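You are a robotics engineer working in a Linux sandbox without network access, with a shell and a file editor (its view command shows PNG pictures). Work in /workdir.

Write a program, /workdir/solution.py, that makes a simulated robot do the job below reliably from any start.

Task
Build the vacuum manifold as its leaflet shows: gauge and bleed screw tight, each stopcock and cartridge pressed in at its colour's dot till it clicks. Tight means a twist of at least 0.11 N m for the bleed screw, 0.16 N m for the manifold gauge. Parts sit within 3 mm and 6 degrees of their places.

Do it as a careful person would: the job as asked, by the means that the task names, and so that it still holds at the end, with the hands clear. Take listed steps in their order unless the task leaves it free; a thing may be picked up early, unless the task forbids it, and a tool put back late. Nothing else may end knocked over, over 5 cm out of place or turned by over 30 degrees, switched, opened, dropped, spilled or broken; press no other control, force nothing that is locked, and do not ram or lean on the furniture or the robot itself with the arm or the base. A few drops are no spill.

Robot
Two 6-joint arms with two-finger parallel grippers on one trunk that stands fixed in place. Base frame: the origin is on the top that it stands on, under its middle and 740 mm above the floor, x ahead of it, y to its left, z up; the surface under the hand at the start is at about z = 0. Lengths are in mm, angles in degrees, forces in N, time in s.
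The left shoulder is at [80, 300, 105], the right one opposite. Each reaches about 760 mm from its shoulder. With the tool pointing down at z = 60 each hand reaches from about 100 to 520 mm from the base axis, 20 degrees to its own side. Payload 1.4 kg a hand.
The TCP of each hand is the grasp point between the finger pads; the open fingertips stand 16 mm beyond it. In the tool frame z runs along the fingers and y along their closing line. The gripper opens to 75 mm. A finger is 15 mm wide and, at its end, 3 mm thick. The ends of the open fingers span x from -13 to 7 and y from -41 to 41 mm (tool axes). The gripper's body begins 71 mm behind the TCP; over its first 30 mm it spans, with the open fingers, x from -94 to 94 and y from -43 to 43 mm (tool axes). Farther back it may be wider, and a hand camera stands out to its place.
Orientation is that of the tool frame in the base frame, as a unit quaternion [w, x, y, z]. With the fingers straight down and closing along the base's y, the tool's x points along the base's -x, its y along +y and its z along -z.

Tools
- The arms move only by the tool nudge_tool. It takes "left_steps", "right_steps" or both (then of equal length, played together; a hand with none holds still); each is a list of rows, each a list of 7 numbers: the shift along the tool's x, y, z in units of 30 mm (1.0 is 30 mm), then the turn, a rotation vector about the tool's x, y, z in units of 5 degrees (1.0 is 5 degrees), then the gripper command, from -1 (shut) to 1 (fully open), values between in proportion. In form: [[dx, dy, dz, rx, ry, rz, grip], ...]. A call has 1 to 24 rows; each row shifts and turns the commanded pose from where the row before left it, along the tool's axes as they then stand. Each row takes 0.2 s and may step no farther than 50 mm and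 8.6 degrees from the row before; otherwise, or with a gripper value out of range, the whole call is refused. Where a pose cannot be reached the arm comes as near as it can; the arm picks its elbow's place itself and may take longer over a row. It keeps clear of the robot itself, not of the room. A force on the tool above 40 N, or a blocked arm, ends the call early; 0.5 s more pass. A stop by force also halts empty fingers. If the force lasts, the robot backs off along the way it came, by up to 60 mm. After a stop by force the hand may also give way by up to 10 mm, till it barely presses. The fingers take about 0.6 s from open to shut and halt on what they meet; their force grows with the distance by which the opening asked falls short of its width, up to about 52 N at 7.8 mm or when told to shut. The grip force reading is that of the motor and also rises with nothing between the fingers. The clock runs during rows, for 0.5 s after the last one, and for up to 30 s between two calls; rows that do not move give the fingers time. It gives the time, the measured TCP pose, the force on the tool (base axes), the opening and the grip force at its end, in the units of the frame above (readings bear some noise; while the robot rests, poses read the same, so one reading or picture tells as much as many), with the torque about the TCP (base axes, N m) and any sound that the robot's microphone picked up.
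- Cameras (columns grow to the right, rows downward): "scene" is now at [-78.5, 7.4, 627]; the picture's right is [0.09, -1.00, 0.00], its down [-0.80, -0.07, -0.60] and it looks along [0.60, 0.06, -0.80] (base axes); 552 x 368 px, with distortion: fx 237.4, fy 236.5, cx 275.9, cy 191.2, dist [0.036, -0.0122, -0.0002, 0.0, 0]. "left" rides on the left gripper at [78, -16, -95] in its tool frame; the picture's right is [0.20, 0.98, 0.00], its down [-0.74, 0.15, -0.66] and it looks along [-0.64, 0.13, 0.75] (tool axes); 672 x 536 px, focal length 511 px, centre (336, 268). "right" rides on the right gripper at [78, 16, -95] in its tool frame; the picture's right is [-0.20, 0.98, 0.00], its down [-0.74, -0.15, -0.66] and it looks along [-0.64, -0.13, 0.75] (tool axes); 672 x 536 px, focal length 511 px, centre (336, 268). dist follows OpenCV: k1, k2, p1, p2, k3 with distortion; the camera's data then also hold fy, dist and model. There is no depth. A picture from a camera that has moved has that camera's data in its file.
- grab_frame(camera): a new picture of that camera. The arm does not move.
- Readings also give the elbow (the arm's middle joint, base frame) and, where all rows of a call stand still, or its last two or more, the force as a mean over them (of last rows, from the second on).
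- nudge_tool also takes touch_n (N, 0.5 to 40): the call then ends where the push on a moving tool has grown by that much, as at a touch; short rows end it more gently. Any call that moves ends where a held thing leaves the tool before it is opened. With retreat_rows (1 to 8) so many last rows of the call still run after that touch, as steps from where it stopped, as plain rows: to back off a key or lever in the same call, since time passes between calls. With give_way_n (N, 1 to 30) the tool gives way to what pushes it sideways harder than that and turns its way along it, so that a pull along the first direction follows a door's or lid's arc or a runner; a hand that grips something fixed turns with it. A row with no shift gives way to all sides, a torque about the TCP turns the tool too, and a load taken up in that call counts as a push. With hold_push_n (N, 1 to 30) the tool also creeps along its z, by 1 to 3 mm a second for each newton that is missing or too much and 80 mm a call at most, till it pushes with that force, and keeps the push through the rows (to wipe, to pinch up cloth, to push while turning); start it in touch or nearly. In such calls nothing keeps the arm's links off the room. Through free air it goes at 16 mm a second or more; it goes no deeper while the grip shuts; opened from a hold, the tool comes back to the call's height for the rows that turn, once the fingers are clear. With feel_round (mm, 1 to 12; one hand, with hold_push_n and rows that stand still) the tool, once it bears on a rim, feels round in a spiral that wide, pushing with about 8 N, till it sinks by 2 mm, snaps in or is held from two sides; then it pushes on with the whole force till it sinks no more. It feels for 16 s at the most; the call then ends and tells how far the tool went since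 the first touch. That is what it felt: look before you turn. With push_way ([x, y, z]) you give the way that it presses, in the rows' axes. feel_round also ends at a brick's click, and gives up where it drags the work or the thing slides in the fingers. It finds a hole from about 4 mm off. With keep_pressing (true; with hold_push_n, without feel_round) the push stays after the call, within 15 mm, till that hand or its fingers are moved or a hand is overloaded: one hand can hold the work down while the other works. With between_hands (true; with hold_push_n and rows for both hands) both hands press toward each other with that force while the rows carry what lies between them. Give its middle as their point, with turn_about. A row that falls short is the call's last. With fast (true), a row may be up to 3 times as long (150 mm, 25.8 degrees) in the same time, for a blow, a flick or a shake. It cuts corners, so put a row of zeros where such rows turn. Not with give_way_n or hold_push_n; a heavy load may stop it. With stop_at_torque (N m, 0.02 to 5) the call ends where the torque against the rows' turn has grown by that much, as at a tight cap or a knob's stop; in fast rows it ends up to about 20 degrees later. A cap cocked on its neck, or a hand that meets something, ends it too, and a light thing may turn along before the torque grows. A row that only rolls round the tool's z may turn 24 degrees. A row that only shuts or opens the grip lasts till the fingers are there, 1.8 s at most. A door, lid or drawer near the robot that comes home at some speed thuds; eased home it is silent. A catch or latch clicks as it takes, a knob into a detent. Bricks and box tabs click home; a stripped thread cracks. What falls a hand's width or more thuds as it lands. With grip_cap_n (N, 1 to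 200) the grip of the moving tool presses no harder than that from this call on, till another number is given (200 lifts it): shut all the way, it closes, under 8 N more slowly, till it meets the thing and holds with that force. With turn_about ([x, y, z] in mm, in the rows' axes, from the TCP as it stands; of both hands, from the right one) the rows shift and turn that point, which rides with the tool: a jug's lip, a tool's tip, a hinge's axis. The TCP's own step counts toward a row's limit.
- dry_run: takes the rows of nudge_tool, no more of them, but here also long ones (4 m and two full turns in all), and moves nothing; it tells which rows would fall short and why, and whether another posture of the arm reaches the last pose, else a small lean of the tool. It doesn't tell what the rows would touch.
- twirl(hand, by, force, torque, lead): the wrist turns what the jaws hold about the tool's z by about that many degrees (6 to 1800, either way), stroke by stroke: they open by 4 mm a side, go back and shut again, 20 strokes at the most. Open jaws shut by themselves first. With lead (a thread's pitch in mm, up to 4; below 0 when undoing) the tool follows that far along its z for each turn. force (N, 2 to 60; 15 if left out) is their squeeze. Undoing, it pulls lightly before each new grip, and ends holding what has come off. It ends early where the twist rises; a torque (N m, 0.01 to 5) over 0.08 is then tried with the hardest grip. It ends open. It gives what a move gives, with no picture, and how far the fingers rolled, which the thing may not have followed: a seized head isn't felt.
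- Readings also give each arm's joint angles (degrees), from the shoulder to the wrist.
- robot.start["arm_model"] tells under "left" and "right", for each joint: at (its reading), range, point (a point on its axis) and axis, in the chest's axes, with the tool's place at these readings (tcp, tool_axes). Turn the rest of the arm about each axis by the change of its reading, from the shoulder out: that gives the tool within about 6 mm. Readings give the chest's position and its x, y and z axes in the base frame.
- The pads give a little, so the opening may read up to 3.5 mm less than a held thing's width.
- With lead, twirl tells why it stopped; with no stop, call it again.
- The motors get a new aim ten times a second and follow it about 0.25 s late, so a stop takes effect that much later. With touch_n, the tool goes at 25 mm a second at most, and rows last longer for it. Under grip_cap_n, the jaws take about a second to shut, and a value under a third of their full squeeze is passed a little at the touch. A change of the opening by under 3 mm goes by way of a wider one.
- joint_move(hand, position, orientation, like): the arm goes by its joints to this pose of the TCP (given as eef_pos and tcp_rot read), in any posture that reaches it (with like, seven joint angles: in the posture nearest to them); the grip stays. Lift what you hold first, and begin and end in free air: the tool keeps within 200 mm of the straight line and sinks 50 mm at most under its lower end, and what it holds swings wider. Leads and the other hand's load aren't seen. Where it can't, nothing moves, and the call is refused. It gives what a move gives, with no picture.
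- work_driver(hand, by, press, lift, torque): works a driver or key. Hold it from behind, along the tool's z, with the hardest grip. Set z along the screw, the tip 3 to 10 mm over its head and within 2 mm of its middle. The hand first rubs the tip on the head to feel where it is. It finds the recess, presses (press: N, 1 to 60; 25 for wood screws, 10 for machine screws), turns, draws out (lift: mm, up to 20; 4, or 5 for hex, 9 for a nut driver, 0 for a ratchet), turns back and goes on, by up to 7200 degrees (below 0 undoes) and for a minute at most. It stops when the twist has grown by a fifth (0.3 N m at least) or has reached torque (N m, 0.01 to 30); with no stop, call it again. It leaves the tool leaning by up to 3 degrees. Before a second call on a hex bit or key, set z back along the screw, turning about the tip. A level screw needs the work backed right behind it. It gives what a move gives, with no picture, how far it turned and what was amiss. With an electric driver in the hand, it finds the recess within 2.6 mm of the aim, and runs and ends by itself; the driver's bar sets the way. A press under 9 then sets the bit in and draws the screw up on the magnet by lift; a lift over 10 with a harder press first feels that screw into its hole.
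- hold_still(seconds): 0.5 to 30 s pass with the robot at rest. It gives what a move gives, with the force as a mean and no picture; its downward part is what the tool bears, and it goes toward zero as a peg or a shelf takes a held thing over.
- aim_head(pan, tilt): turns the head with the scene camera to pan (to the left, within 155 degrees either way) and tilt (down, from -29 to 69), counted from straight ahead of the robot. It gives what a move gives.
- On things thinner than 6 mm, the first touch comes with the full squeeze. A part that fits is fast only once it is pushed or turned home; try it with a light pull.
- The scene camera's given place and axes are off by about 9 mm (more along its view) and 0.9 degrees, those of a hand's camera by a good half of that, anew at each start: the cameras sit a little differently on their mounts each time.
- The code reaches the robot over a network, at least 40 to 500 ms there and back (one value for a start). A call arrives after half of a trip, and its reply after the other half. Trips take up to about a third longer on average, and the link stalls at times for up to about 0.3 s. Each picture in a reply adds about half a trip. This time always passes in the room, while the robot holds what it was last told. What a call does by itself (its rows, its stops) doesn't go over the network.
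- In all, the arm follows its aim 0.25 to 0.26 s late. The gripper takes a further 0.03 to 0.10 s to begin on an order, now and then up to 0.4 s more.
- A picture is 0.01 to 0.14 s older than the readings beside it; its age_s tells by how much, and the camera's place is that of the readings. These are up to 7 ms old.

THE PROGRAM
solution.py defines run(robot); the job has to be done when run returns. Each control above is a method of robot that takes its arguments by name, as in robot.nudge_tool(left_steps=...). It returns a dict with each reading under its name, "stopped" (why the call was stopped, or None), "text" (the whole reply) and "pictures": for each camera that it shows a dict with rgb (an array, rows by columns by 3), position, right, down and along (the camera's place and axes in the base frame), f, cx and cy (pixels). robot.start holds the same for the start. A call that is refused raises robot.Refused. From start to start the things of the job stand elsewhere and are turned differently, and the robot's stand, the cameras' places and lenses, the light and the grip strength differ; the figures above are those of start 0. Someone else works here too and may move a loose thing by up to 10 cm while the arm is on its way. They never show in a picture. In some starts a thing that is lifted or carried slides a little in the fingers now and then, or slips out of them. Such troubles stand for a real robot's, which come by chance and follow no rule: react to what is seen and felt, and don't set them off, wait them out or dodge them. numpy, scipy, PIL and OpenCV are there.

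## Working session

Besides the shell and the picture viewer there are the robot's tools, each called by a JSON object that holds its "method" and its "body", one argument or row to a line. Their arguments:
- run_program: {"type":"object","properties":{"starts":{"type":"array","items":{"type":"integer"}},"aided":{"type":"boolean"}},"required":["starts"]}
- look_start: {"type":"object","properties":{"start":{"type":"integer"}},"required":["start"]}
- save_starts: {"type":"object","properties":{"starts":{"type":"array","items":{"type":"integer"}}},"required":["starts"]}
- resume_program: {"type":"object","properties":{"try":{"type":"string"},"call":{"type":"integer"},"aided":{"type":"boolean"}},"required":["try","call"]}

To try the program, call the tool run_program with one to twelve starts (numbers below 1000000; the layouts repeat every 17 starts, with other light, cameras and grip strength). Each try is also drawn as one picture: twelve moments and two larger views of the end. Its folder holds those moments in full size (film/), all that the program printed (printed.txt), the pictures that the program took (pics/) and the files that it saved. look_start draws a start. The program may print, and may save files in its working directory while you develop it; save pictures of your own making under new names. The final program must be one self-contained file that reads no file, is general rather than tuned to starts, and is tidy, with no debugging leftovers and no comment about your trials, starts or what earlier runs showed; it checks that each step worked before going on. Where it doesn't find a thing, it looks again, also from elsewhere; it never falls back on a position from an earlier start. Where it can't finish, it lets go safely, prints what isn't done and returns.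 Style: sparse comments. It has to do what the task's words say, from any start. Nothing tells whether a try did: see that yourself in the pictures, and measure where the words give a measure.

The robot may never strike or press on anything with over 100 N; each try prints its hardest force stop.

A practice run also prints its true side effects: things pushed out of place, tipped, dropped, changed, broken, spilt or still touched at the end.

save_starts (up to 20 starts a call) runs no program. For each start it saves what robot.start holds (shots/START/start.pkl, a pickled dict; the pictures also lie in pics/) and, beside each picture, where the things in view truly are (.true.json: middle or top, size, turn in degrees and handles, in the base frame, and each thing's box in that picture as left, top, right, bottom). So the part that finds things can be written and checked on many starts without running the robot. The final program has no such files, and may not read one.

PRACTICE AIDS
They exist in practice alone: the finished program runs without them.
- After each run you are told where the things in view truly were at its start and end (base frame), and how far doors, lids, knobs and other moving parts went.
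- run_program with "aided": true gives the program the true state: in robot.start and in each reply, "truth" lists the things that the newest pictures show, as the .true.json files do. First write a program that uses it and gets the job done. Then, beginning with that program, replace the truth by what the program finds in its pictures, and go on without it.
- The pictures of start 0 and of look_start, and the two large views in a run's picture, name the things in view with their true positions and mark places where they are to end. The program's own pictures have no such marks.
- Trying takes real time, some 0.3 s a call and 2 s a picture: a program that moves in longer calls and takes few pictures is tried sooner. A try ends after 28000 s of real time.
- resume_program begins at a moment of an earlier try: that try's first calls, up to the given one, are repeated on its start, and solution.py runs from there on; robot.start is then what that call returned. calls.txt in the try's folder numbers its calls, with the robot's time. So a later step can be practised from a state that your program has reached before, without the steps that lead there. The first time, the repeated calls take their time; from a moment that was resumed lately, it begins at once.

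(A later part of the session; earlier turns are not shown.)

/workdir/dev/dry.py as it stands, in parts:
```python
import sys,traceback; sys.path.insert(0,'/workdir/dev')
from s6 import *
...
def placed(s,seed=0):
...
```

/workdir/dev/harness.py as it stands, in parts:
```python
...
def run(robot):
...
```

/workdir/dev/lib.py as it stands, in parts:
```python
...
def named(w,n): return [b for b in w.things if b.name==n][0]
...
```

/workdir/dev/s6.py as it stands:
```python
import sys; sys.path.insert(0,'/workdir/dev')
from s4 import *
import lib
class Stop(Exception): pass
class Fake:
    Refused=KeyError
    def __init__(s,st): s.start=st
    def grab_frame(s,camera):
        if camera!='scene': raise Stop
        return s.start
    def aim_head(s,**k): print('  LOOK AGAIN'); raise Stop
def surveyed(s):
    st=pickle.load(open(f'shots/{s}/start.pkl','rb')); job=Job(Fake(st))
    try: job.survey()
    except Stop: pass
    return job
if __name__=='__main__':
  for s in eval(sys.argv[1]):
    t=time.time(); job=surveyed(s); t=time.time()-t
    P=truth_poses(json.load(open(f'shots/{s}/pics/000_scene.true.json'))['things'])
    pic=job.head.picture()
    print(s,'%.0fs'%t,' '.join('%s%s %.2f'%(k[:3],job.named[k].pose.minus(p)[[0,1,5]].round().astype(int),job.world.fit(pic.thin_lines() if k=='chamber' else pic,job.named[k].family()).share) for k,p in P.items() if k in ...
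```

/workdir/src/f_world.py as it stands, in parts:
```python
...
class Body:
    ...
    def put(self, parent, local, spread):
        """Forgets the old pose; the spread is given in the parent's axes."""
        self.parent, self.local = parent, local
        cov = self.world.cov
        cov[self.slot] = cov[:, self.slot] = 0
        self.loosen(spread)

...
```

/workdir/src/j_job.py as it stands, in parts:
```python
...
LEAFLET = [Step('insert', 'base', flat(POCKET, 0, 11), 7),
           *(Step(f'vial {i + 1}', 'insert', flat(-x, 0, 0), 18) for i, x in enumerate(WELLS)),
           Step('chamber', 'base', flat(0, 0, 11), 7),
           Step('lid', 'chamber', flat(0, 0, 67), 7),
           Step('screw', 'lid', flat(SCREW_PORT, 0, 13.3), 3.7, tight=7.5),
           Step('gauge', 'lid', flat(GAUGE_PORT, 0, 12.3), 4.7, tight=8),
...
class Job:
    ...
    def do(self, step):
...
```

```bash
cd /workdir; cat > dev/p1.py <<'E'
import sys; sys.path.insert(0,'/workdir/dev')
from dry import *
import cProfile,pstats
job=placed(3)
for st in LEAFLET[:9]: job.named[st.part].put(job.named[st.parent],st.seat,np.zeros(6))
def f():
    job.do(LEAFLET[9]); job.do(LEAFLET[13])
cProfile.run('f()','v/p'); p=pstats.Stats('v/p'); p.sort_stats('cumtime').print_stats(28)
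E
OMP_NUM_THREADS=1 python dev/p1.py | cut -c1-130 | tail -34; uptime
```

```text
   Ordered by: cumulative time
   List reduced from 287 to 28 due to restriction <28>

   ncalls  tottime  percall  cumtime  percall filename:lineno(function)
        1    0.000    0.000  136.008  136.008 {built-in method builtins.exec}
        1    0.000    0.000  136.008  136.008 <string>:1(<module>)
        1    0.000    0.000  136.008  136.008 /workdir/dev/p1.py:6(f)
        2    0.000    0.000  136.008   68.004 /workdir/src/j_job.py:444(do)
        2    0.001    0.001  136.008   68.004 /workdir/src/j_job.py:373(install)
        5    0.001    0.000  112.755   22.551 /workdir/src/g_hand.py:258(travel)
        5    0.380    0.076  112.432   22.486 /workdir/src/g_hand.py:232(route)
      590    0.513    0.001  100.039    0.170 /workdir/src/g_hand.py:211(gaps)
        2    0.000    0.000   62.553   31.277 /workdir/src/j_job.py:257(carry)
        2    0.000    0.000   50.678   25.339 /workdir/dev/dry.py:13(pick)
        2    0.001    0.000   50.677   25.339 /workdir/src/j_job.py:216(pick)
      741    3.099    0.004   46.371    0.063 /workdir/src/f_world.py:174(clearance)
   119839   12.422    0.000   42.636    0.000 /workdir/src/b_arm.py:19(links)
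    27738    1.260    0.000   36.116    0.001 /workdir/src/g_hand.py:51(model)
  1396640   21.557    0.000   25.798    0.000 /workdir/src/a_geo.py:49(__matmul__)
     9165    0.698    0.000   24.259    0.003 /workdir/src/c_shapes.py:85(gap)
    30589    9.434    0.000   22.344    0.001 /workdir/src/c_shapes.py:32(distance)
    25108    4.456    0.000   21.521    0.001 /workdir/src/g_hand.py:221(own_gap)
      399    0.038    0.000   21.270    0.053 /workdir/src/j_job.py:182(stance)
      619    0.034    0.000   20.728    0.033 /workdir/src/g_hand.py:92(solve)
     1011    1.152    0.001   20.681    0.020 /workdir/src/b_arm.py:48(inverse)
    55706    0.337    0.000   20.301    0.000 /workdir/src/b_arm.py:27(forward)
    27740    3.291    0.000   18.894    0.001 /workdir/src/b_arm.py:38(weight_torques)
        2    0.009    0.005   18.782    9.391 /workdir/src/j_job.py:195(plan)
   347806   18.252    0.000   18.252    0.000 {method 'reduce' of 'numpy.ufunc' objects}
   802925    3.373    0.000   15.943    0.000 /workdir/src/a_geo.py:27(rot)
   802925   12.156    0.000   12.156    0.000 {Rodrigues}


 20:30:19 up  3:44,  0 users,  load average: 0.97, 1.11, 0.91
```

```bash
cd /workdir; ls; ls src dev runs; wc -l src/*.py
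```

```text
dev
old
pics
runs
shots
solution.py
src
start0
v
dev:
G.json
an1.py
ba.py
base0.py
build.py
cams.pkl
cmp.py
d.py
data.py
dry.py
e1.py
e2.py
e3.py
e4.py
e5.py
ed.py
gshapes.py
harness.py
kin0.py
l1.py
l2.py
l3.py
l4.py
l5.py
l6.py
l7.py
lib.py
mont.py
mounts.pkl
p1.py
s1.py
s2.py
s3.py
s4.py
s5.py
s6.py
s7.py
t1.py
t2.py
t3.py
t4.py
t5.py
t6.py
t7.py
t8.py
u1.py
u2.py
u3.py
u4.py
u5.py
u6.py
u7.py
u8.py
u9.py
w1.py
w2.py
x0.py
x1.py
x2.py
xa.py
xb.py

runs:
003_start0
004_start0
005_start0
005_start10
005_start3
005_start7
006_start0
007_start0
008_start0
009_start0
010_start1
010_start2
010_start3
010_start4
011_start1
011_start2
011_start3
011_start4
011_start5
011_start6
012_start3
013_start3
014_start3

src:
a_geo.py
b_arm.py
c_shapes.py
d_parts.py
e_vision.py
f_world.py
g_hand.py
j_job.py
   97 src/a_geo.py
   63 src/b_arm.py
  142 src/c_shapes.py
  155 src/d_parts.py
  278 src/e_vision.py
  185 src/f_world.py
  285 src/g_hand.py
  460 src/j_job.py
 1665 total
```

```bash
cd /workdir; cat src/a_geo.py src/b_arm.py src/c_shapes.py src/d_parts.py
```

```text
import copy
import itertools
from collections import namedtuple
from functools import lru_cache

import cv2
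import numpy as np
from scipy.linalg import block_diag
from scipy.spatial import ConvexHull
from scipy.spatial.transform import Rotation

X, Y, Z = np.eye(3)
DEG = np.pi / 180


# ---------------------------------------------------------------- geometry

def unit(v):
    v = np.asarray(v, float)
    return v / np.maximum(np.linalg.norm(v, axis=-1, keepdims=True), 1e-12)


def norm(v):
    return float(np.linalg.norm(v))


def rot(v):
    """Rotation matrix of a rotation vector in degrees."""
    return cv2.Rodrigues(np.asarray(v, float) * DEG)[0]


def rotvec(R):
    return Rotation.from_matrix(R).as_rotvec(degrees=True)


def skew(v):
    return np.array([[0, -v[2], v[1]], [v[2], 0, -v[0]], [-v[1], v[0], 0.]])


def wrap(angle, period=360.):
    return (angle + period / 2) % period - period / 2


class Pose:
    """A place and its axes, or a row of them."""

    def __init__(self, p=(0, 0, 0), R=None):
        self.p = np.asarray(p, float)
        self.R = np.eye(3) if R is None else R

    def __matmul__(self, other):
        if isinstance(other, Pose):
            return Pose((self.R @ other.p[..., None])[..., 0] + self.p, self.R @ other.R)
        return other @ self.R.swapaxes(-1, -2) + (self.p if self.p.ndim == 1 else self.p[:, None])

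    def inv(self):
        return Pose(-self.R.T @ self.p, self.R.T)

    def moved(self, d):
        """Shifted by d[:3] and turned by d[3:] about its own origin, in the outer axes."""
        return Pose(self.p + d[:3], rot(d[3:]) @ self.R if len(d) > 3 else self.R)

    def minus(self, other):
        return np.r_[self.p - other.p, rotvec(self.R @ other.R.T)]

    @property
    def yaw(self):
        return np.arctan2(self.R[1, 0], self.R[0, 0]) / DEG

    @property
    def tilt(self):
        return np.arccos(np.clip(self.R[2, 2], -1, 1)) / DEG


def flat(x, y, z=0., yaw=0.):
    return Pose([x, y, z], rot([0, 0, yaw]))


def raised(pose, height):
    return pose.moved(Z * height)


def shift_twist(r):
    """Maps a small motion about one point to the same motion about a point r from it."""
    A = np.eye(6)
    A[:3, 3:] = -skew(r) * DEG
    return A


def turn_twist(R):
    return np.kron(np.eye(2), R)


def hand_axes(yaw, pitch=0.):
    """Fingers down, leaning by pitch towards the heading yaw; the camera is behind."""
    return rot([0, 0, yaw]) @ rot([0, -pitch, 0]) @ np.diag([-1., 1, -1])


# ---------------------------------------------------------------- kinematics

JOINTS = [0, 1, 3, 4, 5, 6]
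BEYOND = np.triu(np.ones((6, 6))) * [0, 1.47, .98, .47, .4, .7]  # kg of the links that each joint bears


class Chain:
    """An arm's joints, from the model that the robot gives."""

    def __init__(self, start, side):
        model = start['arm_model'][side]
        chest = np.array(start['chest position'])
        self.at = np.array(model['at'])[JOINTS]
        self.range = np.array(model['range'])[JOINTS]
        self.points = np.array(model['point'])[JOINTS] + chest
        self.axes = unit(np.array(model['axis'])[JOINTS])
        self.tool = Pose(model['tcp'] + chest, Rotation.from_matrix(np.array(model['tool_axes']).T).as_matrix())
        self.twists = np.array([np.vstack([np.column_stack([skew(axis), np.cross(point, axis)]), np.zeros(4)])
                                for point, axis in zip(self.points, self.axes)])

    def skeleton(self, q):
        """The joints' points and axes and the tool's pose, for one set of angles or a row of them."""
        angle = np.moveaxis(q - self.at, -1, 0)[..., None, None] * DEG
        twists = self.twists if angle.ndim == 3 else self.twists[:, None]
        links = np.eye(4) + np.sin(angle) * twists + (1 - np.cos(angle)) * (twists @ twists)
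        for i in range(1, 6):
            links[i] = links[i - 1] @ links[i]
        R, p = links[..., :3, :3], links[..., :3, 3]
        points, axes = (np.einsum('j...ab,jb->j...a', R, v) for v in (self.points, self.axes))
        return points + p, axes, Pose(p[-1], R[-1]) @ self.tool

    def forward(self, q):
        return self.skeleton(q)[2]

    def jacobian(self, q):
        """The tool's pose and its motion (mm, degrees) for each degree of each joint."""
        points, axes, tool = self.skeleton(q)
        return tool, np.vstack([np.cross(axes, tool.p - points).T * DEG, axes.T])

    def weight_torques(self, q):
        """Rough torques (N m) that the arm's own weight puts on its joints."""
        p, axes, tool = self.skeleton(q)
        centres = np.array([p[0], *(p[1:4] + p[2:5]) / 2, p[5], tool.p + tool.R @ [-40, 0, -95]])
        lever = np.einsum('jk,k...->j...', BEYOND, centres) - np.einsum('jk,j...->j...', BEYOND, p)
        return .00981 * (lever[..., 0] * axes[..., 1] - lever[..., 1] * axes[..., 0]).T

    def inverse(self, goal, q, margin=0., forward=None):
        """Joint angles for a pose, and what is left of the way (mm)."""
        scale = np.array([1, 1, 1, 3.5, 3.5, 3.5])
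        for _ in range(40):
            pose, J = self.jacobian(q)
            miss = goal.minus(forward(q) if forward else pose) * scale
            if norm(miss) < .02:
                break
            J = J * scale[:, None]
            step = np.linalg.solve(J.T @ J + .003 * np.eye(6), J.T @ miss)
            step *= min(1, 25 / np.abs(step).max())
            new = np.clip(q + step, self.range[:, 0] + margin, self.range[:, 1] - margin)
            if np.abs(new - q).max() < max(1e-3, norm(miss) / 2000):
                break
            q = new
        return q, norm(miss)


# ---------------------------------------------------------------- shapes

def outline(x, y, lx, ly, r, step):
    """Points and outward normals round a rounded rectangle or a circle."""
    pts, out = [], []
    for k in range(4):
        n, t = rot([0, 0, 90 * k]).T[:2]
        a, b = (lx / 2, ly / 2) if k % 2 == 0 else (ly / 2, lx / 2)
        count = int(round(2 * (b - r) / step))
        for s in (np.arange(count) + .5) / max(count, 1):
            pts.append(n * a + t * (b - r) * (2 * s - 1))
            out.append(n)
        count = max(int(round(1.57 * r / step)), 4 if a == b == r else 2) if r else 0
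        for s in (np.arange(count) + .5) / max(count, 1) * np.pi / 2:
            out.append(n * np.cos(s) + t * np.sin(s))
            pts.append(n * (a - r) + t * (b - r) + out[-1] * r)
    return np.array(pts) + [x, y, 0], np.array(out)


class Solid:
    """A convex body between planes, cut to a radius round the z axis if one is given.

    Without a colour it hides nothing; a pane (given by its normal) hides only at a glancing angle.
    """

    def __init__(self, normals, offsets, colour, radius=None, pane=None):
        self.normals, self.offsets = np.array(normals, float), np.array(offsets, float)
        self.colour, self.radius, self.pane = colour, radius, pane

    def distance(self, pts):
        d = pts @ self.normals.T - self.offsets
        if self.radius:
            d = np.column_stack([d, np.hypot(pts[:, 0], pts[:, 1]) - self.radius])
        return np.minimum(d.max(1), 0) + np.linalg.norm(np.maximum(d, 0), axis=1)

    def hit(self, origin, rays):
        slope = rays @ self.normals.T
        slope[np.abs(slope) < 1e-9] = 1e-9
        t = (self.offsets - self.normals @ origin) / slope
        enter = np.where(slope < 0, t, -np.inf).max(1)
        leave = np.where(slope > 0, t, np.inf).min(1)
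        if self.pane is not None:
            leave[(np.abs(rays @ self.pane) > .33) | (leave - enter < 12)] = -np.inf
        if self.radius:
            a = np.maximum((rays[:, :2] ** 2).sum(1), 1e-12)
            b = rays[:, :2] @ origin[:2]
            square = b * b - a * (origin[:2] @ origin[:2] - self.radius ** 2)
            root = np.sqrt(np.maximum(square, 0))
            enter = np.maximum(enter, (-b - root) / a)
            leave = np.where(square > 0, np.minimum(leave, (-b + root) / a), -np.inf)
        return np.where((enter < leave) & (enter > 0), enter, np.inf)


class Shape:
    """The edges of a thing with the colours on their two sides, its solids and points on its skin.

    An edge point has the normals a and b of the faces that meet there. A rim shows as an outline or
    a crease, a mark is painted on the face a, and a limb is the moving outline of a round side.
    The thing counts as seen where a picture shows the share need of its edges.
    """
    RIM, MARK, LIMB, WIRE = range(4)

    def __init__(self, need=.6):
        self.need = need
        self.edges = {}
        self.solids = []
        self.skin = np.zeros((0, 3))

    def add(self, kind, pts, a, b, inner, outer=None, weight=1., owner=-1, radius=0., crease=0., thick=40.):
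        n = len(pts)
        new = dict(kind=kind, weight=weight, owner=owner, radius=radius, crease=crease, thick=thick)
        new = {k: np.full(n, v) for k, v in new.items()}
        for k, v in dict(p=pts, a=a, b=b, inner=inner, outer=(-1, -1, -1) if outer is None else outer).items():
            new[k] = np.broadcast_to(np.asarray(v, float), (n, 3))
        for k, v in new.items():
            self.edges[k] = np.concatenate([self.edges[k], v]) if k in self.edges else v

    def solid(self, solid, skin=()):
        self.solids.append(solid)
        self.skin = np.vstack([self.skin, *skin])
        return len(self.solids) - 1

    def gap(self, pts):
        return np.min([solid.distance(pts) for solid in self.solids], axis=0)

    def box(self, x, y, lx, ly, z0, z1, colour, step=12., pane=None):
        offsets = [x + lx / 2, y + ly / 2, z1, lx / 2 - x, ly / 2 - y, -z0]
        ring = outline(x, y, lx, ly, 1, step)[0]
        solid = Solid(np.vstack([np.eye(3), -np.eye(3)]), offsets, colour, pane=pane)
        return self.solid(solid, [ring + Z * z0, ring + Z * z1])

    def hull(self, corners, colour):
        hull = ConvexHull(corners)
        planes = np.unique(hull.equations.round(4), axis=0)
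        pairs = {tuple(sorted(pair)) for s in hull.simplices for pair in (s[:2], s[1:], s[::2])}
        skin = [np.linspace(corners[i], corners[j], 2 + int(norm(corners[i] - corners[j]) / 14)) for i, j in pairs]
        return self.solid(Solid(planes[:, :3], -planes[:, 3], colour), [np.unique(np.vstack(skin).round(2), axis=0)])

    def slab(self, lx, ly, r, z0, z1, colour, top=1., foot=.5, crease=.5, step=4.):
        own = self.box(0, 0, lx, ly, z0, z1, colour)
        pts, out = outline(0, 0, lx, ly, r, step)
        self.add(self.RIM, pts + Z * z1, Z, out, colour, weight=top, owner=own, crease=crease)
        self.add(self.RIM, pts + Z * z0, -Z, out, colour, weight=foot, owner=own)

    def block(self, centre, size, colour, step=2.):
        half = np.diag(size) / 2
        own = self.box(*centre[:2], *size[:2], centre[2] - size[2] / 2, centre[2] + size[2] / 2, colour, 3)
        for k, i, j in itertools.product(range(3), (1, -1), (1, -1)):
            a, b, count = i * half[k - 1], j * half[k - 2], int(size[k] / step)
            pts = centre + a + b + np.outer(np.linspace(-1, 1, count + 2)[1:-1], half[k])
            self.add(self.RIM, pts, unit(a), unit(b), colour, owner=own, thick=min(size))

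    def drum(self, r, z0, z1, colour, top=1., foot=1., limb=1., step=2., thick=None):
        ring = outline(0, 0, 2 * r, 2 * r, r, 10)[0][::2]
        own = self.solid(Solid([Z, -Z], [z1, -z0], colour, r), [ring + Z * z0, ring + Z * z1])
        common = dict(owner=own, thick=thick or 2 * r)
        pts, out = outline(0, 0, 2 * r, 2 * r, r, step)
        self.add(self.RIM, pts + Z * z1, Z, out, colour, weight=top, **common)
        self.add(self.RIM, pts + Z * z0, -Z, out, colour, weight=foot, **common)
        count = max(1, int((z1 - z0) / step))
        axis = Z * (z0 + (z1 - z0) * (np.arange(count)[:, None] + .5) / count)
        for side in (1, -1):
            self.add(self.LIMB, axis, Z * side, Z, colour, weight=limb, radius=r, **common)

    def mark(self, x, y, lx, ly, r, z, inner, outer, weight=1., step=2.5, owner=-1):
        pts, out = outline(x, y, lx, ly, r, step)
        self.add(self.MARK, pts + Z * z, Z, out, inner, outer, weight, owner, thick=min(lx, ly))

    def disc(self, x, y, r, z, inner, outer, weight=1., owner=-1):
        self.mark(x, y, 2 * r, 2 * r, r, z, inner, outer, weight, owner=owner)

    def band(self, r, z, below, above, weight=1.):
        pts, out = outline(0, 0, 2 * r, 2 * r, r, 2.)
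        self.add(self.MARK, pts + Z * z, out, Z, below, above, weight)

    def wire(self, start, end, outward, inner, outer, count, weight=1.):
        along = unit(end - start)
        b = unit(outward - along * (along @ outward))
        pts = start + (end - start) * np.linspace(.12, .88, count)[:, None]
        self.add(self.WIRE, pts, np.cross(along, b), b, inner, outer, weight)


# ---------------------------------------------------------------- the parts (origins at the middle of the underside)

TABLE, WALL, WHITE, GREY, BLACK = (95, 120, 150), (195, 188, 176), (232, 230, 224), (75, 76, 78), (38, 38, 40)
ORANGE, BEIGE, AMBER, BRASS, STEEL = (240, 115, 30), (205, 188, 150), (135, 55, 30), (140, 95, 25), (125, 132, 142)
IVORY, DIAL, CORD, PANE = (215, 208, 200), (200, 195, 190), (72, 76, 78), (115, 135, 148)
SHINY = (AMBER, STEEL, IVORY, DIAL)
COLOURS = {'red': (200, 35, 30), 'yellow': (235, 180, 30), 'green': (35, 130, 50), 'blue': (30, 55, 175)}
PORTS = {colour: 36. * i - 99 for i, colour in enumerate(COLOURS)}
SCREW_PORT, GAUGE_PORT, POCKET = 49., 98., -45.
WELLS = (-54., -18., 18., 54.)


def base_shape():
    s = Shape()
    s.slab(268, 88, 8, 0, 11, GREY, foot=.3, crease=.3)
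    for colour, x in PORTS.items():
        s.disc(x, -36.5, 5.2, 11, COLOURS[colour], GREY)
    s.mark(78.1, -36.5, 80.4, 10, 0, 11, WHITE, GREY, step=4)
    s.box(0, 0, 241, 49, 11, 17, GREY)
    s.mark(POCKET, 0, 137.7, 33.6, 0, 18, BLACK, GREY, .3, 6)
    return s


def insert_shape():
    s = Shape()
    s.slab(136, 32, 4, 0, 18, ORANGE, step=3)
    for x in WELLS:
        s.disc(x, 0, 9.45, 16.6, (120, 40, 15), ORANGE, .5, owner=0)
    return s


def chamber_shape():
    s = Shape(.52)
    for side in (1, -1):
        s.box(0, 27 * side, 250, 4, 0, 74, (120, 120, 120), pane=Y)
        s.box(123 * side, 0, 4, 58, 0, 74, (120, 120, 120), pane=X)
        pts, out = outline(0, 0, 244.8, 52.8, 0, 5)
        for z in (1.85, 71.8):
            s.add(s.LIMB, pts + Z * z, side * np.cross(Z, out), Z, CORD, PANE, radius=1.7, thick=3.4)
    return s


def lid_shape():
    s = Shape()
    s.slab(250, 58, 4, 7, 17, WHITE, foot=.3)
    s.box(0, 0, 241, 49, 0, 7, WHITE)
    for colour, x in PORTS.items():
        s.disc(x, -20.8, 5, 17, COLOURS[colour], WHITE)
    return s


def tray_shape(lx, ly, height):
    s = Shape()
    s.slab(lx, ly, 5, 0, height, BEIGE, foot=0)
    return s


def vial_shape():
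    s = Shape(.72)
    s.drum(8.35, 0, 55, AMBER)
    return s


def screw_shape():
    s = Shape()
    s.drum(2.75, 1.2, 9, BRASS, top=0, foot=0, step=1)
    s.drum(11, 13.7, 23.7, BLACK)
    return s


def gauge_shape():
    s = Shape()
    s.drum(4.75, 1.5, 9, BRASS, top=0, foot=0, step=1)
    s.drum(7.5, 9, 18, BRASS, top=0, foot=0, limb=0)
    s.drum(20.9, 19.5, 40.2, STEEL, top=0, foot=.4, limb=1)
    s.disc(0, 0, 19, 41.3, DIAL, STEEL, .6)
    return s


def stopcock_shape(colour):
    s = Shape(.5)
    s.drum(2.7, 1.5, 21, IVORY, top=0, foot=0, limb=.5)
    s.drum(6.5, 21, 46.6, colour, step=1.5)
    s.disc(0, 0, 3.45, 45.6, np.multiply(colour, .3), colour, .3)
    s.box(0, -1, 8.6, 18, 25, 33.5, IVORY, 3)
    s.block(np.array([0, -13.5, 29.3]), (3.2, 7, 11.6), IVORY)
    return s


def cartridge_shape(colour):
    s = Shape(.5)
    s.drum(2.8, .5, 9, IVORY, top=0, foot=0, limb=.5, step=1.5)
    s.drum(7.6, 10.5, 31, IVORY, top=0, foot=.5, limb=.7)
    s.drum(7.6, 31, 68.9, colour, top=0, foot=0, step=3)
    s.band(7.6, 31, WHITE, colour)
    s.drum(10.35, 68.9, 71, colour, foot=0, limb=0)
    s.disc(0, 0, 6.6, 71, np.multiply(colour, .3), colour, .5)
    return s


def room_shapes(wall):
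    """Where the hands have no business: the leaflet, the next workplace, the wall and the head's pole."""
    shapes = [Shape() for _ in range(4)]
    shapes[0].box(790, 0, 400, 2000, 0, 400, None, 200)
    shapes[1].box(400, wall + 1035, 800, 400, 0, 70, None, 200)
    shapes[2].box(0, wall - 200, 2000, 400, 0, 900, None, 200)
    shapes[3].drum(45, 0, 600, BLACK)
    return shapes


SHAPES = {'base': base_shape(), 'insert': insert_shape(), 'chamber': chamber_shape(), 'lid': lid_shape(),
          'left tray': tray_shape(92, 152, 22), 'right tray': tray_shape(88, 172, 28),
          'vial': vial_shape(), 'screw': screw_shape(), 'gauge': gauge_shape()}
SHAPES.update({f'{name} stopcock': stopcock_shape(colour) for name, colour in COLOURS.items()})
SHAPES.update({f'{name} cartridge': cartridge_shape(colour) for name, colour in COLOURS.items()})

STOCK = {
    'left tray': [('vial', (x, y, 4)) for y in (8, 56) for x in (26, -26)]
    + [('screw', (-26, -56, 13)), ('gauge', (26, -56, 13))],
    'right tray': [(f'{c} stopcock', (-24, 44 * i - 66, 7)) for i, c in enumerate(('yellow', 'blue', 'red', 'green'))]
    + [(f'{c} cartridge', (24, 44 * i - 66, 4)) for i, c in enumerate(('green', 'red', 'blue', 'yellow'))]}

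PAD = np.array([-3., 0, 8])
MOUNTS = {side: Pose([77.8, -15.9 * s, -95], Rotation.from_matrix(
    np.array([[.2028 * s, .9792, 0], [-.7381, .1528 * s, -.6572], [-.6435, .1333 * s, .7537]]).T).as_matrix())
    for side, s in (('left', 1), ('right', -1))}


@lru_cache(None)
def gripper_shape(side, width):
    s = Shape()
    root, far, tip = (-61.9, 3.2, -45), (-9.35, -.07, 14.5), (2.97, .68, 17.63)
    back, kink, shoulder = (4.17, 3.18, 16.88), (4.48, 7.95, -10.95), (4.87, 20.63, -42)
    waist = [(4.5, 8, -11), (-31, 6, -11), (-31, 1, -11), (4.5, 0, -11)]
    for f in (1, -1):
        def at(p):
            return (np.array(p, float) + Y * width / 2) * [1, f, 1]
        for a, b, count, outward in ((far, root, 25, (-1, -f, 0)), (far, tip, 8, (0, -f, .3)), (tip, back, 3, Z),
                                     (back, kink, 14, f * Y), (kink, shoulder, 18, f * Y)):
            s.wire(at(a), at(b), np.array(outward, float), (45, 45, 47), (130, 140, 155), count)
        s.hull(at(waist + [(4, 0, 17), (-9.5, 0, 15), (4, 3, 17), (-9.5, 3, 15)]), BLACK)
        s.hull(at(waist + [(x, y, z) for x in (5, -64) for y in (3, 23) for z in (-47, -70)]), BLACK)
    s.box(-44, 0, 100, 130, -150, -66, BLACK, 25)
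    s.box(78, MOUNTS[side].p[1], 30, 30, -112, -80, None, 25)
    s.box(45, 0, 70, 40, -135, -105, None, 25)
    return s


@lru_cache(None)
def limb_shape(length):
    s = Shape()
    s.drum(34, -25, length + 25, (150, 150, 150))
    return s
```

```bash
cd /workdir; cat src/e_vision.py src/f_world.py
```

```text
# ---------------------------------------------------------------- pictures

def shade(rgb):
    return np.log(np.asarray(rgb, np.float32) + 14)


def contrast(d):
    """Shades with brightness counting less than hue."""
    return d - .55 * d.mean(-1, keepdims=True)


def lookup(image, uv):
    shape = uv.shape[:-1]
    uv = uv.reshape(shape[0], -1, 2).astype(np.float32)
    return cv2.remap(image, uv, None, cv2.INTER_LINEAR, borderMode=cv2.BORDER_REPLICATE).reshape(shape + (-1,))


def stated_pose(data):
    axes = np.array([data['right'], data['down'], data['along']]).T
    return Pose(data['position'], Rotation.from_matrix(axes).as_matrix())


class Picture:
    def __init__(self, data, camera, grain=1.):
        self.grain = grain
        self.rgb = np.ascontiguousarray(data['rgb']).astype(np.float32)
        self.camera, self.pose = camera, camera.pose
        self.f = np.array([data['f'], data.get('fy', data['f'])])
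        self.c = np.array([data['cx'], data['cy']]) - .5
        self.dist = np.array(data.get('dist', np.zeros(5)), float)
        self.size = np.array(self.rgb.shape[1::-1])
        self.blurs = {}

    def blurred(self, sigma):
        if sigma not in self.blurs:
            self.blurs[sigma] = contrast(shade(cv2.GaussianBlur(self.rgb, (0, 0), sigma)))
        return self.blurs[sigma]

    def thin_lines(self):
        """A copy that shows nothing but thin dark lines, painted as cords."""
        level = shade(cv2.GaussianBlur(self.rgb, (0, 0), .5)).mean(2)
        dark = np.tanh(cv2.morphologyEx(level, cv2.MORPH_BLACKHAT, np.ones((5, 5), np.uint8)) / .12)
        pic = copy.copy(self)
        pic.rgb, pic.blurs = (PANE + dark[..., None] * np.subtract(CORD, PANE)).astype(np.float32), {}
        return pic

    def project(self, pts):
        c = (np.asarray(pts, float) - self.pose.p) @ self.pose.R
        xy = c[..., :2] / np.maximum(c[..., 2:], 1.)
        r2 = np.minimum((xy ** 2).sum(-1, keepdims=True), 3.)
        return xy * (1 + self.dist[0] * r2 + self.dist[1] * r2 * r2) * self.f + self.c

    def rays(self, uv):
        xy = seen = (np.asarray(uv, float) - self.c) / self.f
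        for _ in range(4):
            r2 = (xy ** 2).sum(-1, keepdims=True)
            xy = seen / (1 + self.dist[0] * r2 + self.dist[1] * r2 * r2)
        return unit(np.concatenate([xy, np.ones_like(xy[..., :1])], -1) @ self.pose.R.T)

    def inside(self, uv, margin=3):
        return ((uv > margin) & (uv < self.size - 1 - margin)).all(-1)

    def flow(self, pts, centre):
        """Pixel motion of the points for a small motion about the centre: n by 2 by 6."""
        uv = self.project(pts)
        shift = np.stack([self.project(pts + .01 * e) - uv for e in np.eye(3)], -1) / .01
        turn = np.stack([np.cross(e, pts - centre) for e in np.eye(3)], -1) * DEG
        return np.concatenate([shift, shift @ turn], -1)


def wall_in(pic):
    """The y at which the blue of the table ends on the right."""
    xs, ys = np.meshgrid(np.arange(0, 500, 8.), np.arange(-370, -560, -2.))
    level = lookup(pic.blurred(.6), pic.project(np.stack([xs, ys, 0 * xs], -1)))
    blue = level[..., 2] - level[..., 0]
    return ys[3 + np.clip(blue[:-6] - blue[6:], 0, .3).mean(1).argmax(), 0]


def facing_edges(shape, pose, eye):
    """The edge points of one shape that show from the eye if nothing hides them, in the outer frame."""
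    e = shape.edges
    eye = pose.inv() @ eye
    p, a, b, kind = e['p'].copy(), e['a'], e['b'].copy(), e['kind']
    limb, rim = kind == Shape.LIMB, kind == Shape.RIM
    tangent = unit(np.cross(a, b))
    to_eye = eye - p[limb]
    to_eye -= a[limb] * (to_eye * a[limb]).sum(1, keepdims=True)
    c = np.minimum(e['radius'][limb] / np.linalg.norm(to_eye, axis=1), .99)[:, None]
    b[limb] = unit(to_eye) * c + np.cross(a[limb], unit(to_eye)) * np.sqrt(1 - c * c)
    p[limb] += b[limb] * e['radius'][limb, None]
    tangent[limb] = a[limb]
    view = unit(eye - p)
    front_a, front_b = (a * view).sum(1), (b * view).sum(1)
    crease = rim & (front_a > 0) & (front_b > 0)
    weight = e['weight'] * np.where(crease, e['crease'] * (np.minimum(front_a, front_b) > .15), 1)
    keep = np.where(rim, np.maximum(front_a, front_b) > 0, (kind != Shape.MARK) | (front_a > .15)) & (weight > 0)
    inner, outer = e['inner'].copy(), e['outer'].copy()
    inner[(rim & (front_a < .05) | limb) & (outer[:, 0] < 0)] *= .8
    outer[crease] = inner[crease] * .7
    outward = np.where((rim & ~crease)[:, None], a + b, b)
    found = dict(pts=pose @ p, tangent=tangent @ pose.R.T, outward=outward @ pose.R.T, inner=inner, outer=outer,
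                 weight=weight, owner=e['owner'], thick=e['thick'], shiny=(e['inner'][:, None] == SHINY).all(2).any(1))
    return {k: v[keep] for k, v in found.items()}


class Edges:
    """The edge points that a picture should show of some (shape, pose) pairs among the others."""

    def __init__(self, pic, members, others, limit=None):
        eye = pic.pose.p
        parts = [facing_edges(shape, pose, eye) for shape, pose in members]
        self.member = np.concatenate([np.full(len(part['pts']), i) for i, part in enumerate(parts)])
        for key in parts[0]:
            setattr(self, key, np.concatenate([part[key] for part in parts]))
        self.uv = pic.project(self.pts)
        normal = unit(pic.project(self.pts + .1 * self.tangent) - self.uv)[:, ::-1] * [1, -1]
        self.normal = normal * np.sign(((pic.project(self.pts + .1 * self.outward) - self.uv) * normal).sum(1))[:, None]
        self.reach = np.linalg.norm(self.pts - eye, axis=1)
        self.keep(pic.inside(self.uv, 5) & ((self.pts - eye) @ pic.pose.R[:, 2] > 30))
        rays = pic.rays(np.vstack([self.uv + s * self.normal for s in (0, 3, -3)]))
        hidden, nearest = np.zeros(self.n, bool), np.full(self.n, np.inf)
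        ground = eye - rays[self.n:2 * self.n] * eye[2] / np.minimum(rays[self.n:2 * self.n, 2:], -1e-3)
        behind = np.where((ground[:, :1] < 620) & (ground[:, 1:2] > -500), TABLE, WALL).astype(float)
        for m, (shape, pose) in enumerate(members + others):
            origin, local = pose.inv() @ eye, rays @ pose.R
            own = self.member == m
            for i, solid in enumerate(shape.solids):
                if solid.colour is not None:
                    t = np.where(own & (self.owner == i), np.inf, solid.hit(origin, local).reshape(3, -1))
                    hidden |= np.where(own, t[0] < self.reach - 1.5, (t[0] < self.reach - 2) | (t.min(0) < self.reach - 6))
                    behind[t[1] < nearest] = solid.colour
                    nearest = np.minimum(nearest, t[1])
        step = contrast(shade(self.inner) - shade(np.where(self.outer[:, :1] < 0, behind, self.outer)))
        self.hue_only = np.clip(2.5 * np.linalg.norm(step - step.mean(1, keepdims=True), axis=1) - 1, 0, .8)
        self.step = step - self.hue_only[:, None] * step.mean(1, keepdims=True)
        self.half = self.thick / 2 * pic.f[0] / self.reach
        shadowed = (behind == BLACK).all(1) & (nearest < self.reach + 20) & (self.outer[:, 0] < 0)
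        self.keep(~hidden & ~shadowed & (self.shiny | (np.linalg.norm(step, axis=1) > .13)))
        if limit and self.n > limit:
            self.keep(np.linspace(0, self.n - 1, limit).astype(int))

    def keep(self, which):
        for key, value in list(vars(self).items()):
            if isinstance(value, np.ndarray):
                setattr(self, key, value[which])
        self.n = len(self.pts)

    def match(self, inside, outside):
        """How well the shades across each edge agree with what is expected there, from 0 to 1."""
        size = np.linalg.norm(self.step, axis=1)[:, None].astype(np.float32) + 1e-6
        seen = inside - outside
        square, total = np.einsum('ngk,ngk->ng', seen, seen), seen[..., 0] + seen[..., 1] + seen[..., 2]
        keep = 1 - self.hue_only[:, None].astype(np.float32)
        step = (self.step - self.hue_only[:, None] * self.step.mean(1, keepdims=True)).astype(np.float32)
        along = np.maximum(np.einsum('ngk,nk->ng', seen, step) / size, 0)
        cos = along / (np.sqrt(np.maximum(square - (1 - keep * keep) * total * total / 3, 0)) + .02)
        quality = cos * cos * cos * np.tanh(along / (.3 * size + .03))
        quality[self.shiny] = .6 * np.tanh(square[self.shiny] / .1 ** 2) + .3 * quality[self.shiny]
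        return quality

    def score(self, pic, shifts, scale):
        """Mean agreement for each of many guesses; shifts is points by guesses by 2."""
        image = pic.blurred(scale * .6)
        uv = self.uv[:, None] + shifts
        inward = (self.normal * np.minimum(scale, self.half)[:, None])[:, None]
        score = self.match(lookup(image, uv - inward), lookup(image, uv + self.normal[:, None] * scale))
        return self.weight @ np.where(pic.inside(uv), score, .15) / self.weight.sum()

    def profiles(self, pic, span):
        """Offset along its normal and quality of each candidate edge near each point."""
        s = np.arange(-2 * span - 4, 2 * span + 5) / 2
        uv = self.uv[:, None] + s[None, :, None] * self.normal[:, None]
        side = self.normal[:, None, ::-1] * [1, -1]
        rgb = sum(lookup(pic.rgb, uv + k * side) for k in (-1, 0, 1)) / 3
        level = contrast(shade(rgb))
        quality = self.match(level[:, 1:-7], level[:, 7:-1])
        strength = np.linalg.norm(rgb[:, 1:-5] - rgb[:, 5:-1], axis=-1)
        left, mid, right = strength[:, :-2], strength[:, 1:-1], strength[:, 2:]
        peak = (mid >= left) & (mid > right)
        offset = s[4:-4] + .25 * (left - right) / np.where(peak, left - 2 * mid + right, -1)
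        return np.where(peak, offset, 0), np.where(peak, quality, 0)


def search(pic, edges, centre, cov, rng):
    """The small motion that brings the edges onto the picture, sought over the whole spread cov."""
    root = np.linalg.cholesky(cov)
    basis = pic.flow(edges.pts, centre) @ root
    _, sizes, axes = np.linalg.svd(basis.reshape(-1, 6) / np.sqrt(edges.n), full_matrices=False)
    basis = (basis @ axes.T).astype(np.float32)
    guesses, spread = np.zeros((1, 6)), np.full(6, 1.3)
    for i, scale in enumerate([s for s in (8, 4.5, 2.5) if sizes[0] > .8 * s] + [1.5]):
        for count in (3000, 700) if i == 0 and scale > 4 else (500, 300):
            tries = guesses[rng.integers(len(guesses), size=count)] + rng.normal(size=(count, 6)) * spread
            tries[:len(guesses)] = guesses
            shifts = (basis @ tries.T.astype(np.float32)).transpose(0, 2, 1)
            guesses = tries[np.argsort(.002 * (tries ** 2).sum(1) - edges.score(pic, shifts, scale))[:12]]
            spread = np.minimum(.6 * scale / np.maximum(sizes, 1e-6), .6)
    return root @ axes.T @ guesses[0]


def hunt(pic, members, others, middle, half, yaws, step):
    """Likely places on the table, best first, for (shape, pose) pairs; each yaw stands for 30 degrees."""
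    size = max(np.linalg.norm((pose @ shape.skin)[:, :2], axis=1).max() for shape, pose in members)
    cells = np.ceil(np.divide(half, 70)).astype(int)
    spans = [(np.arange(n) - (n - 1) / 2) * 2 * h / n for h, n in zip(half, cells)]
    extent = [*np.divide(half, cells), 15.]
    counts = [int(2 * extent[0] / step) + 1, int(2 * extent[1] / step) + 1, int(30 * DEG * size / step / 1.3) + 1]
    grid = np.array(list(itertools.product(*((np.arange(n) - (n - 1) / 2) * 2 * e / n for e, n in zip(extent, counts)))))
    turn, shift = np.exp(1j * DEG * grid[:, 2]), grid[:, 0] + 1j * grid[:, 1]
    found = []
    for dx, dy, yaw in itertools.product(*spans, yaws):
        x, y = middle[0] + dx, middle[1] + dy
        edges = Edges(pic, [(shape, flat(x, y, 0, yaw) @ pose) for shape, pose in members], others, 64)
        if edges.n < 20:
            continue
        plan = np.outer(edges.pts[:, 0] - x + 1j * (edges.pts[:, 1] - y), turn) + shift
        pts = np.stack([plan.real + x, plan.imag + y, np.broadcast_to(edges.pts[:, 2:], plan.shape)], -1)
        scale = min((1.5, 2.5, 4.5, 8), key=lambda s: abs(s - .8 * step * pic.f[0] / edges.reach.mean()))
        scores = edges.score(pic, pic.project(pts) - edges.uv[:, None], scale)
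        gx, gy, gyaw = grid[scores.argmax()]
        found.append((scores.max(), flat(x + gx, y + gy, 0, yaw + gyaw)))
    return [pose for _, pose in sorted(found, key=lambda pair: -pair[0])]


def best_fit(pic, members, others, cov, rng):
    """Fits (shape, pose) pairs as one rigid thing to a picture, near where they are expected."""
    cov = cov + 1e-6 * np.eye(6)
    origin, edges = members[0][1], Edges(pic, members, others, 160)
    starts = [np.zeros(6)]
    if edges.n >= 12:
        starts.append(search(pic, edges, origin.p, cov, rng))
        if np.abs(pic.flow(edges.pts, origin.p) @ starts[1]).max() < 1.5:
            del starts[0]
    return max((Fit(pic, members, others, cov, start) for start in starts), key=lambda fit: fit.share - .004 * fit.surprise)


class Fit:
    """Draws the edges of the members onto those in the picture, beginning with a given motion."""

    def __init__(self, pic, members, others, cov, motion):
        self.origin, self.motion = members[0][1], motion
        self.share, self.count, self.surprise = 0., 0, 0.
        prior = np.linalg.inv(cov)
        for span, sigmas in ((7, (2.5, 2, 1.5, 1.2)), (4, (1.5, 1.1, .8, .7, .7))):
            change = self.pose @ self.origin.inv()
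            self.edges = Edges(pic, [(shape, change @ pose) for shape, pose in members], others)
            if self.edges.n < 12:
                self.share = 0.
                return
            self.refine(pic, prior, span, sigmas)
        self.surprise = float(self.motion @ prior @ self.motion)

    @property
    def pose(self):
        return self.origin.moved(self.motion)

    def refine(self, pic, prior, span, sigmas):
        edges = self.edges
        offset, quality = edges.profiles(pic, span)
        J = np.einsum('nk,nkj->nj', edges.normal, pic.flow(edges.pts, self.pose.p))
        step, rows = np.zeros(6), np.arange(edges.n)
        for sigma in sigmas:
            chance = quality * np.exp(-((offset - (J @ step)[:, None]) / sigma) ** 2 / 3)
            best = chance.argmax(1)
            self.offsets, sure = offset[rows, best], chance[rows, best]
            w = edges.weight * sure / (sure + .08)
            self.weights = w = w / np.sqrt(1 + w.sum() / 40) / .6 ** 2
            self.info, pull = J.T @ (w[:, None] * J), J.T @ (w * self.offsets)
            step = np.linalg.solve(self.info + prior, pull - prior @ self.motion)
        self.pull = pull + self.info @ self.motion
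        self.motion = self.pose.moved(step).minus(self.origin)
        self.seen = sure > .2
        self.share, self.count = float(edges.weight @ self.seen / edges.weight.sum()), int(self.seen.sum())
        ways = unit(J[:, :2]) * np.sqrt(edges.weight)[:, None]
        found, due = (v.T @ v + 1.5 * np.eye(2) for v in (ways[self.seen], ways))
        self.share = min(self.share, 1.4 * np.linalg.eigvals(np.linalg.solve(due, found)).real.min())


# ---------------------------------------------------------------- what is known of the room

class Trouble(Exception):
    pass


class Dropped(Trouble):
    pass


class Body:
    """A thing with an uncertain pose in the frame of its parent."""

    def __init__(self, world, kind, parent=None, local=None, spread=np.zeros(6)):
        self.world, self.kind, self.parent, self.local = world, kind, parent, local or Pose()
        self.name = kind
        world.join(self, np.diag(np.square(spread)))

    @property
    def shape(self):
        return SHAPES[self.kind]

    @property
    def pose(self):
        return self.parent.pose @ self.local if self.parent else self.local

    def sensitivity(self):
        """How the pose in the room depends on the errors of all estimates."""
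        if not self.parent:
            return np.eye(len(self.world.cov))[self.slot]
        R = self.parent.pose.R
        H = shift_twist(R @ self.local.p) @ self.parent.sensitivity()
        H[:, self.slot] = turn_twist(R)
        return H

    def correct(self, d):
        self.local = self.local.moved(d)

    def put(self, parent, local, spread):
        """Forgets the old pose; the spread is given in the parent's axes."""
        self.parent, self.local = parent, local
        cov = self.world.cov
        cov[self.slot] = cov[:, self.slot] = 0
        self.loosen(spread)

    def loosen(self, spread, height=0.):
        """Allows for a further motion about the point at this height on the thing's axis."""
        A = shift_twist(-height * self.local.R[:, 2])
        self.world.cov[self.slot, self.slot] += A @ np.diag(np.square(spread)) @ A.T

    def pass_to(self, parent):
        """Stays where it is, but goes with another parent from now on."""
        world, at = self.world, parent.pose if parent else Pose()
        F = np.eye(len(world.cov))
        F[self.slot] = turn_twist(at.R.T) @ world.relative(self, parent)
        world.cov = F @ world.cov @ F.T
        self.parent, self.local = parent, at.inv() @ self.pose

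    def pinch(self, height, round_):
        """Takes in that the thing lies square between the pads of its parent, held at this height."""
        axis, across = self.local.R[:, 2], self.local.R[:, 1]
        H, miss = np.zeros((6, 6)), np.zeros(6)
        H[0], miss[0] = shift_twist(height * axis)[1] / .2, -(self.local @ (Z * height))[1] / .2
        for row, v in enumerate([axis] if round_ else [axis, np.cross(across, axis)], 1):
            H[row, 3:], miss[row] = np.cross(v, Y) / .4, -v[1] / DEG / .4
        self.world.update(np.eye(len(self.world.cov))[self.slot], H.T @ H, H.T @ miss)

    def slide(self, distance):
        """Allows for a slide between the pads or on the table."""
        if self.parent:
            self.loosen([distance, .05, distance, .05, distance, .05], (self.local.inv() @ PAD)[2])
        else:
            self.loosen([distance, distance, 0, 0, 0, distance / 2])

    @property
    def root(self):
        """The thing that this one moves with: it stands on the table or is held."""
        return self.parent.root if isinstance(self.parent, Body) else self

    def family(self):
        return [self] + [b for child in self.world.things if child.parent is self for b in child.family()]


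class World:
    """One Kalman filter over the things, the cameras and the errors of the arms."""

    def __init__(self):
        self.cov = np.zeros((0, 0))
        self.members, self.things, self.arms = [], [], []
        self.rng = np.random.default_rng(0)
        self.put_wall(-400)

    def put_wall(self, y):
        self.wall, self.room = y, [(shape, Pose()) for shape in room_shapes(y)]

    def join(self, member, cov):
        member.slot = slice(len(self.cov), len(self.cov) + len(cov))
        self.cov = block_diag(self.cov, cov) if len(self.cov) else cov
        self.members.append(member)

    def add(self, kind, parent, local, spread):
        self.things.append(Body(self, kind, parent, local, spread))
        return self.things[-1]

    def relative(self, body, other):
        H = body.sensitivity()
        return H - shift_twist(body.pose.p - other.pose.p) @ other.sensitivity() if other else H

    def doubt(self, body, other):
        H = self.relative(body, other)
        return H @ self.cov @ H.T

    def update(self, H, info, pull):
        cross = self.cov @ H.T
        gain = cross @ np.linalg.inv(np.eye(6) + info @ H @ cross)
        self.cov = self.cov - gain @ info @ cross.T
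        self.cov = (self.cov + self.cov.T) / 2
        change = gain @ pull
        for member in self.members:
            member.correct(change[member.slot])

    def scene(self, without=()):
        pairs = [(b.shape, b.pose) for b in self.things + self.arms if b not in without]
        return pairs + [pair for arm in self.arms for pair in arm.limbs()]

    def fit(self, pic, group):
        """Fits the things of the group, as one with the first, to the picture."""
        pic.pose = pic.camera.pose
        floor = np.array([.2, .2, .2, .045, .045, .045]) * pic.grain
        cov = self.doubt(group[0], pic.camera) + np.diag(floor ** 2)
        return best_fit(pic, [(b.shape, b.pose) for b in group], self.scene(group), cov, self.rng)

    def accept(self, pic, body, fit):
        floor = np.diag([.15, .15, .15, .05, .05, .05]) ** 2 * pic.grain ** 2
        soften = np.linalg.inv(np.eye(6) + fit.info @ floor)
        self.update(self.relative(body, pic.camera), soften @ fit.info, soften @ fit.pull)

    def see(self, pic, group, slides=(0,)):
        """Corrects the estimates if the picture shows the group where it is expected, or slid a little."""
        body, cov = group[0], self.cov.copy()
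        for slide in slides:
            if slide:
                body.root.slide(slide)
            fit = self.fit(pic, group)
            fit.good = fit.share > body.shape.need + .004 * slide and fit.count >= 14 + 2 * slide and fit.surprise < 32
            if fit.good:
                self.accept(pic, body, fit)
                return True
        self.cov = cov
        return False

    def seek(self, pic, body, middle, half, need=0.):
        """Looks for a thing anywhere in a box on the table; true if it was found."""
        group = body.family()
        members, others = [(b.shape, body.pose.inv() @ b.pose) for b in group], self.scene(group)
        pic.pose = pic.camera.pose
        step, yaws = 9., body.pose.yaw + np.arange(-75, 76, 30)
        if body.kind == 'chamber':
            pic, step = pic.thin_lines(), 4.5
        places = hunt(pic, members, others, middle, half, yaws, step)
        free = (at for at in places if self.clearance(raised(at, 8) @ body.shape.skin, group + self.arms, False).min() > -6)
        cov = np.diag([6, 6, 4, .6, .6, 4.]) ** 2
        fits = [best_fit(pic, [(shape, at @ pose) for shape, pose in members], others, cov, self.rng)
                for at in itertools.islice(free, 8)]
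        best = max(fits, key=lambda fit: fit.share * min(fit.count, 60), default=None)
        if best is None or best.share < max(need, body.shape.need) or best.count < 40:
            return False
        body.put(None, best.origin, [60, 60, .05, .05, .05, 20])
        self.accept(pic, body, best)
        return True

    def clearance(self, pts, without=(), room=True):
        """Distance of each point from the nearest thing, as far as 50 mm."""
        gap = np.minimum(pts[:, 2], 50)
        low, high = pts.min(0) - 50, pts.max(0) + 50
        for shape, pose in [(b.shape, b.pose) for b in self.things + self.arms if b not in without] + room * self.room:
            skin = pose @ shape.skin
            if (skin.min(0) < high).all() and (skin.max(0) > low).all():
                near = np.flatnonzero(pts[:, 2] < skin[:, 2].max() + 50)
                for k in range(2):
                    near = near[(pts[near, k] > skin[:, k].min() - 50) & (pts[near, k] < skin[:, k].max() + 50)]
                gap[near] = np.minimum(gap[near], shape.gap(pose.inv() @ pts[near]))
        return gap
```

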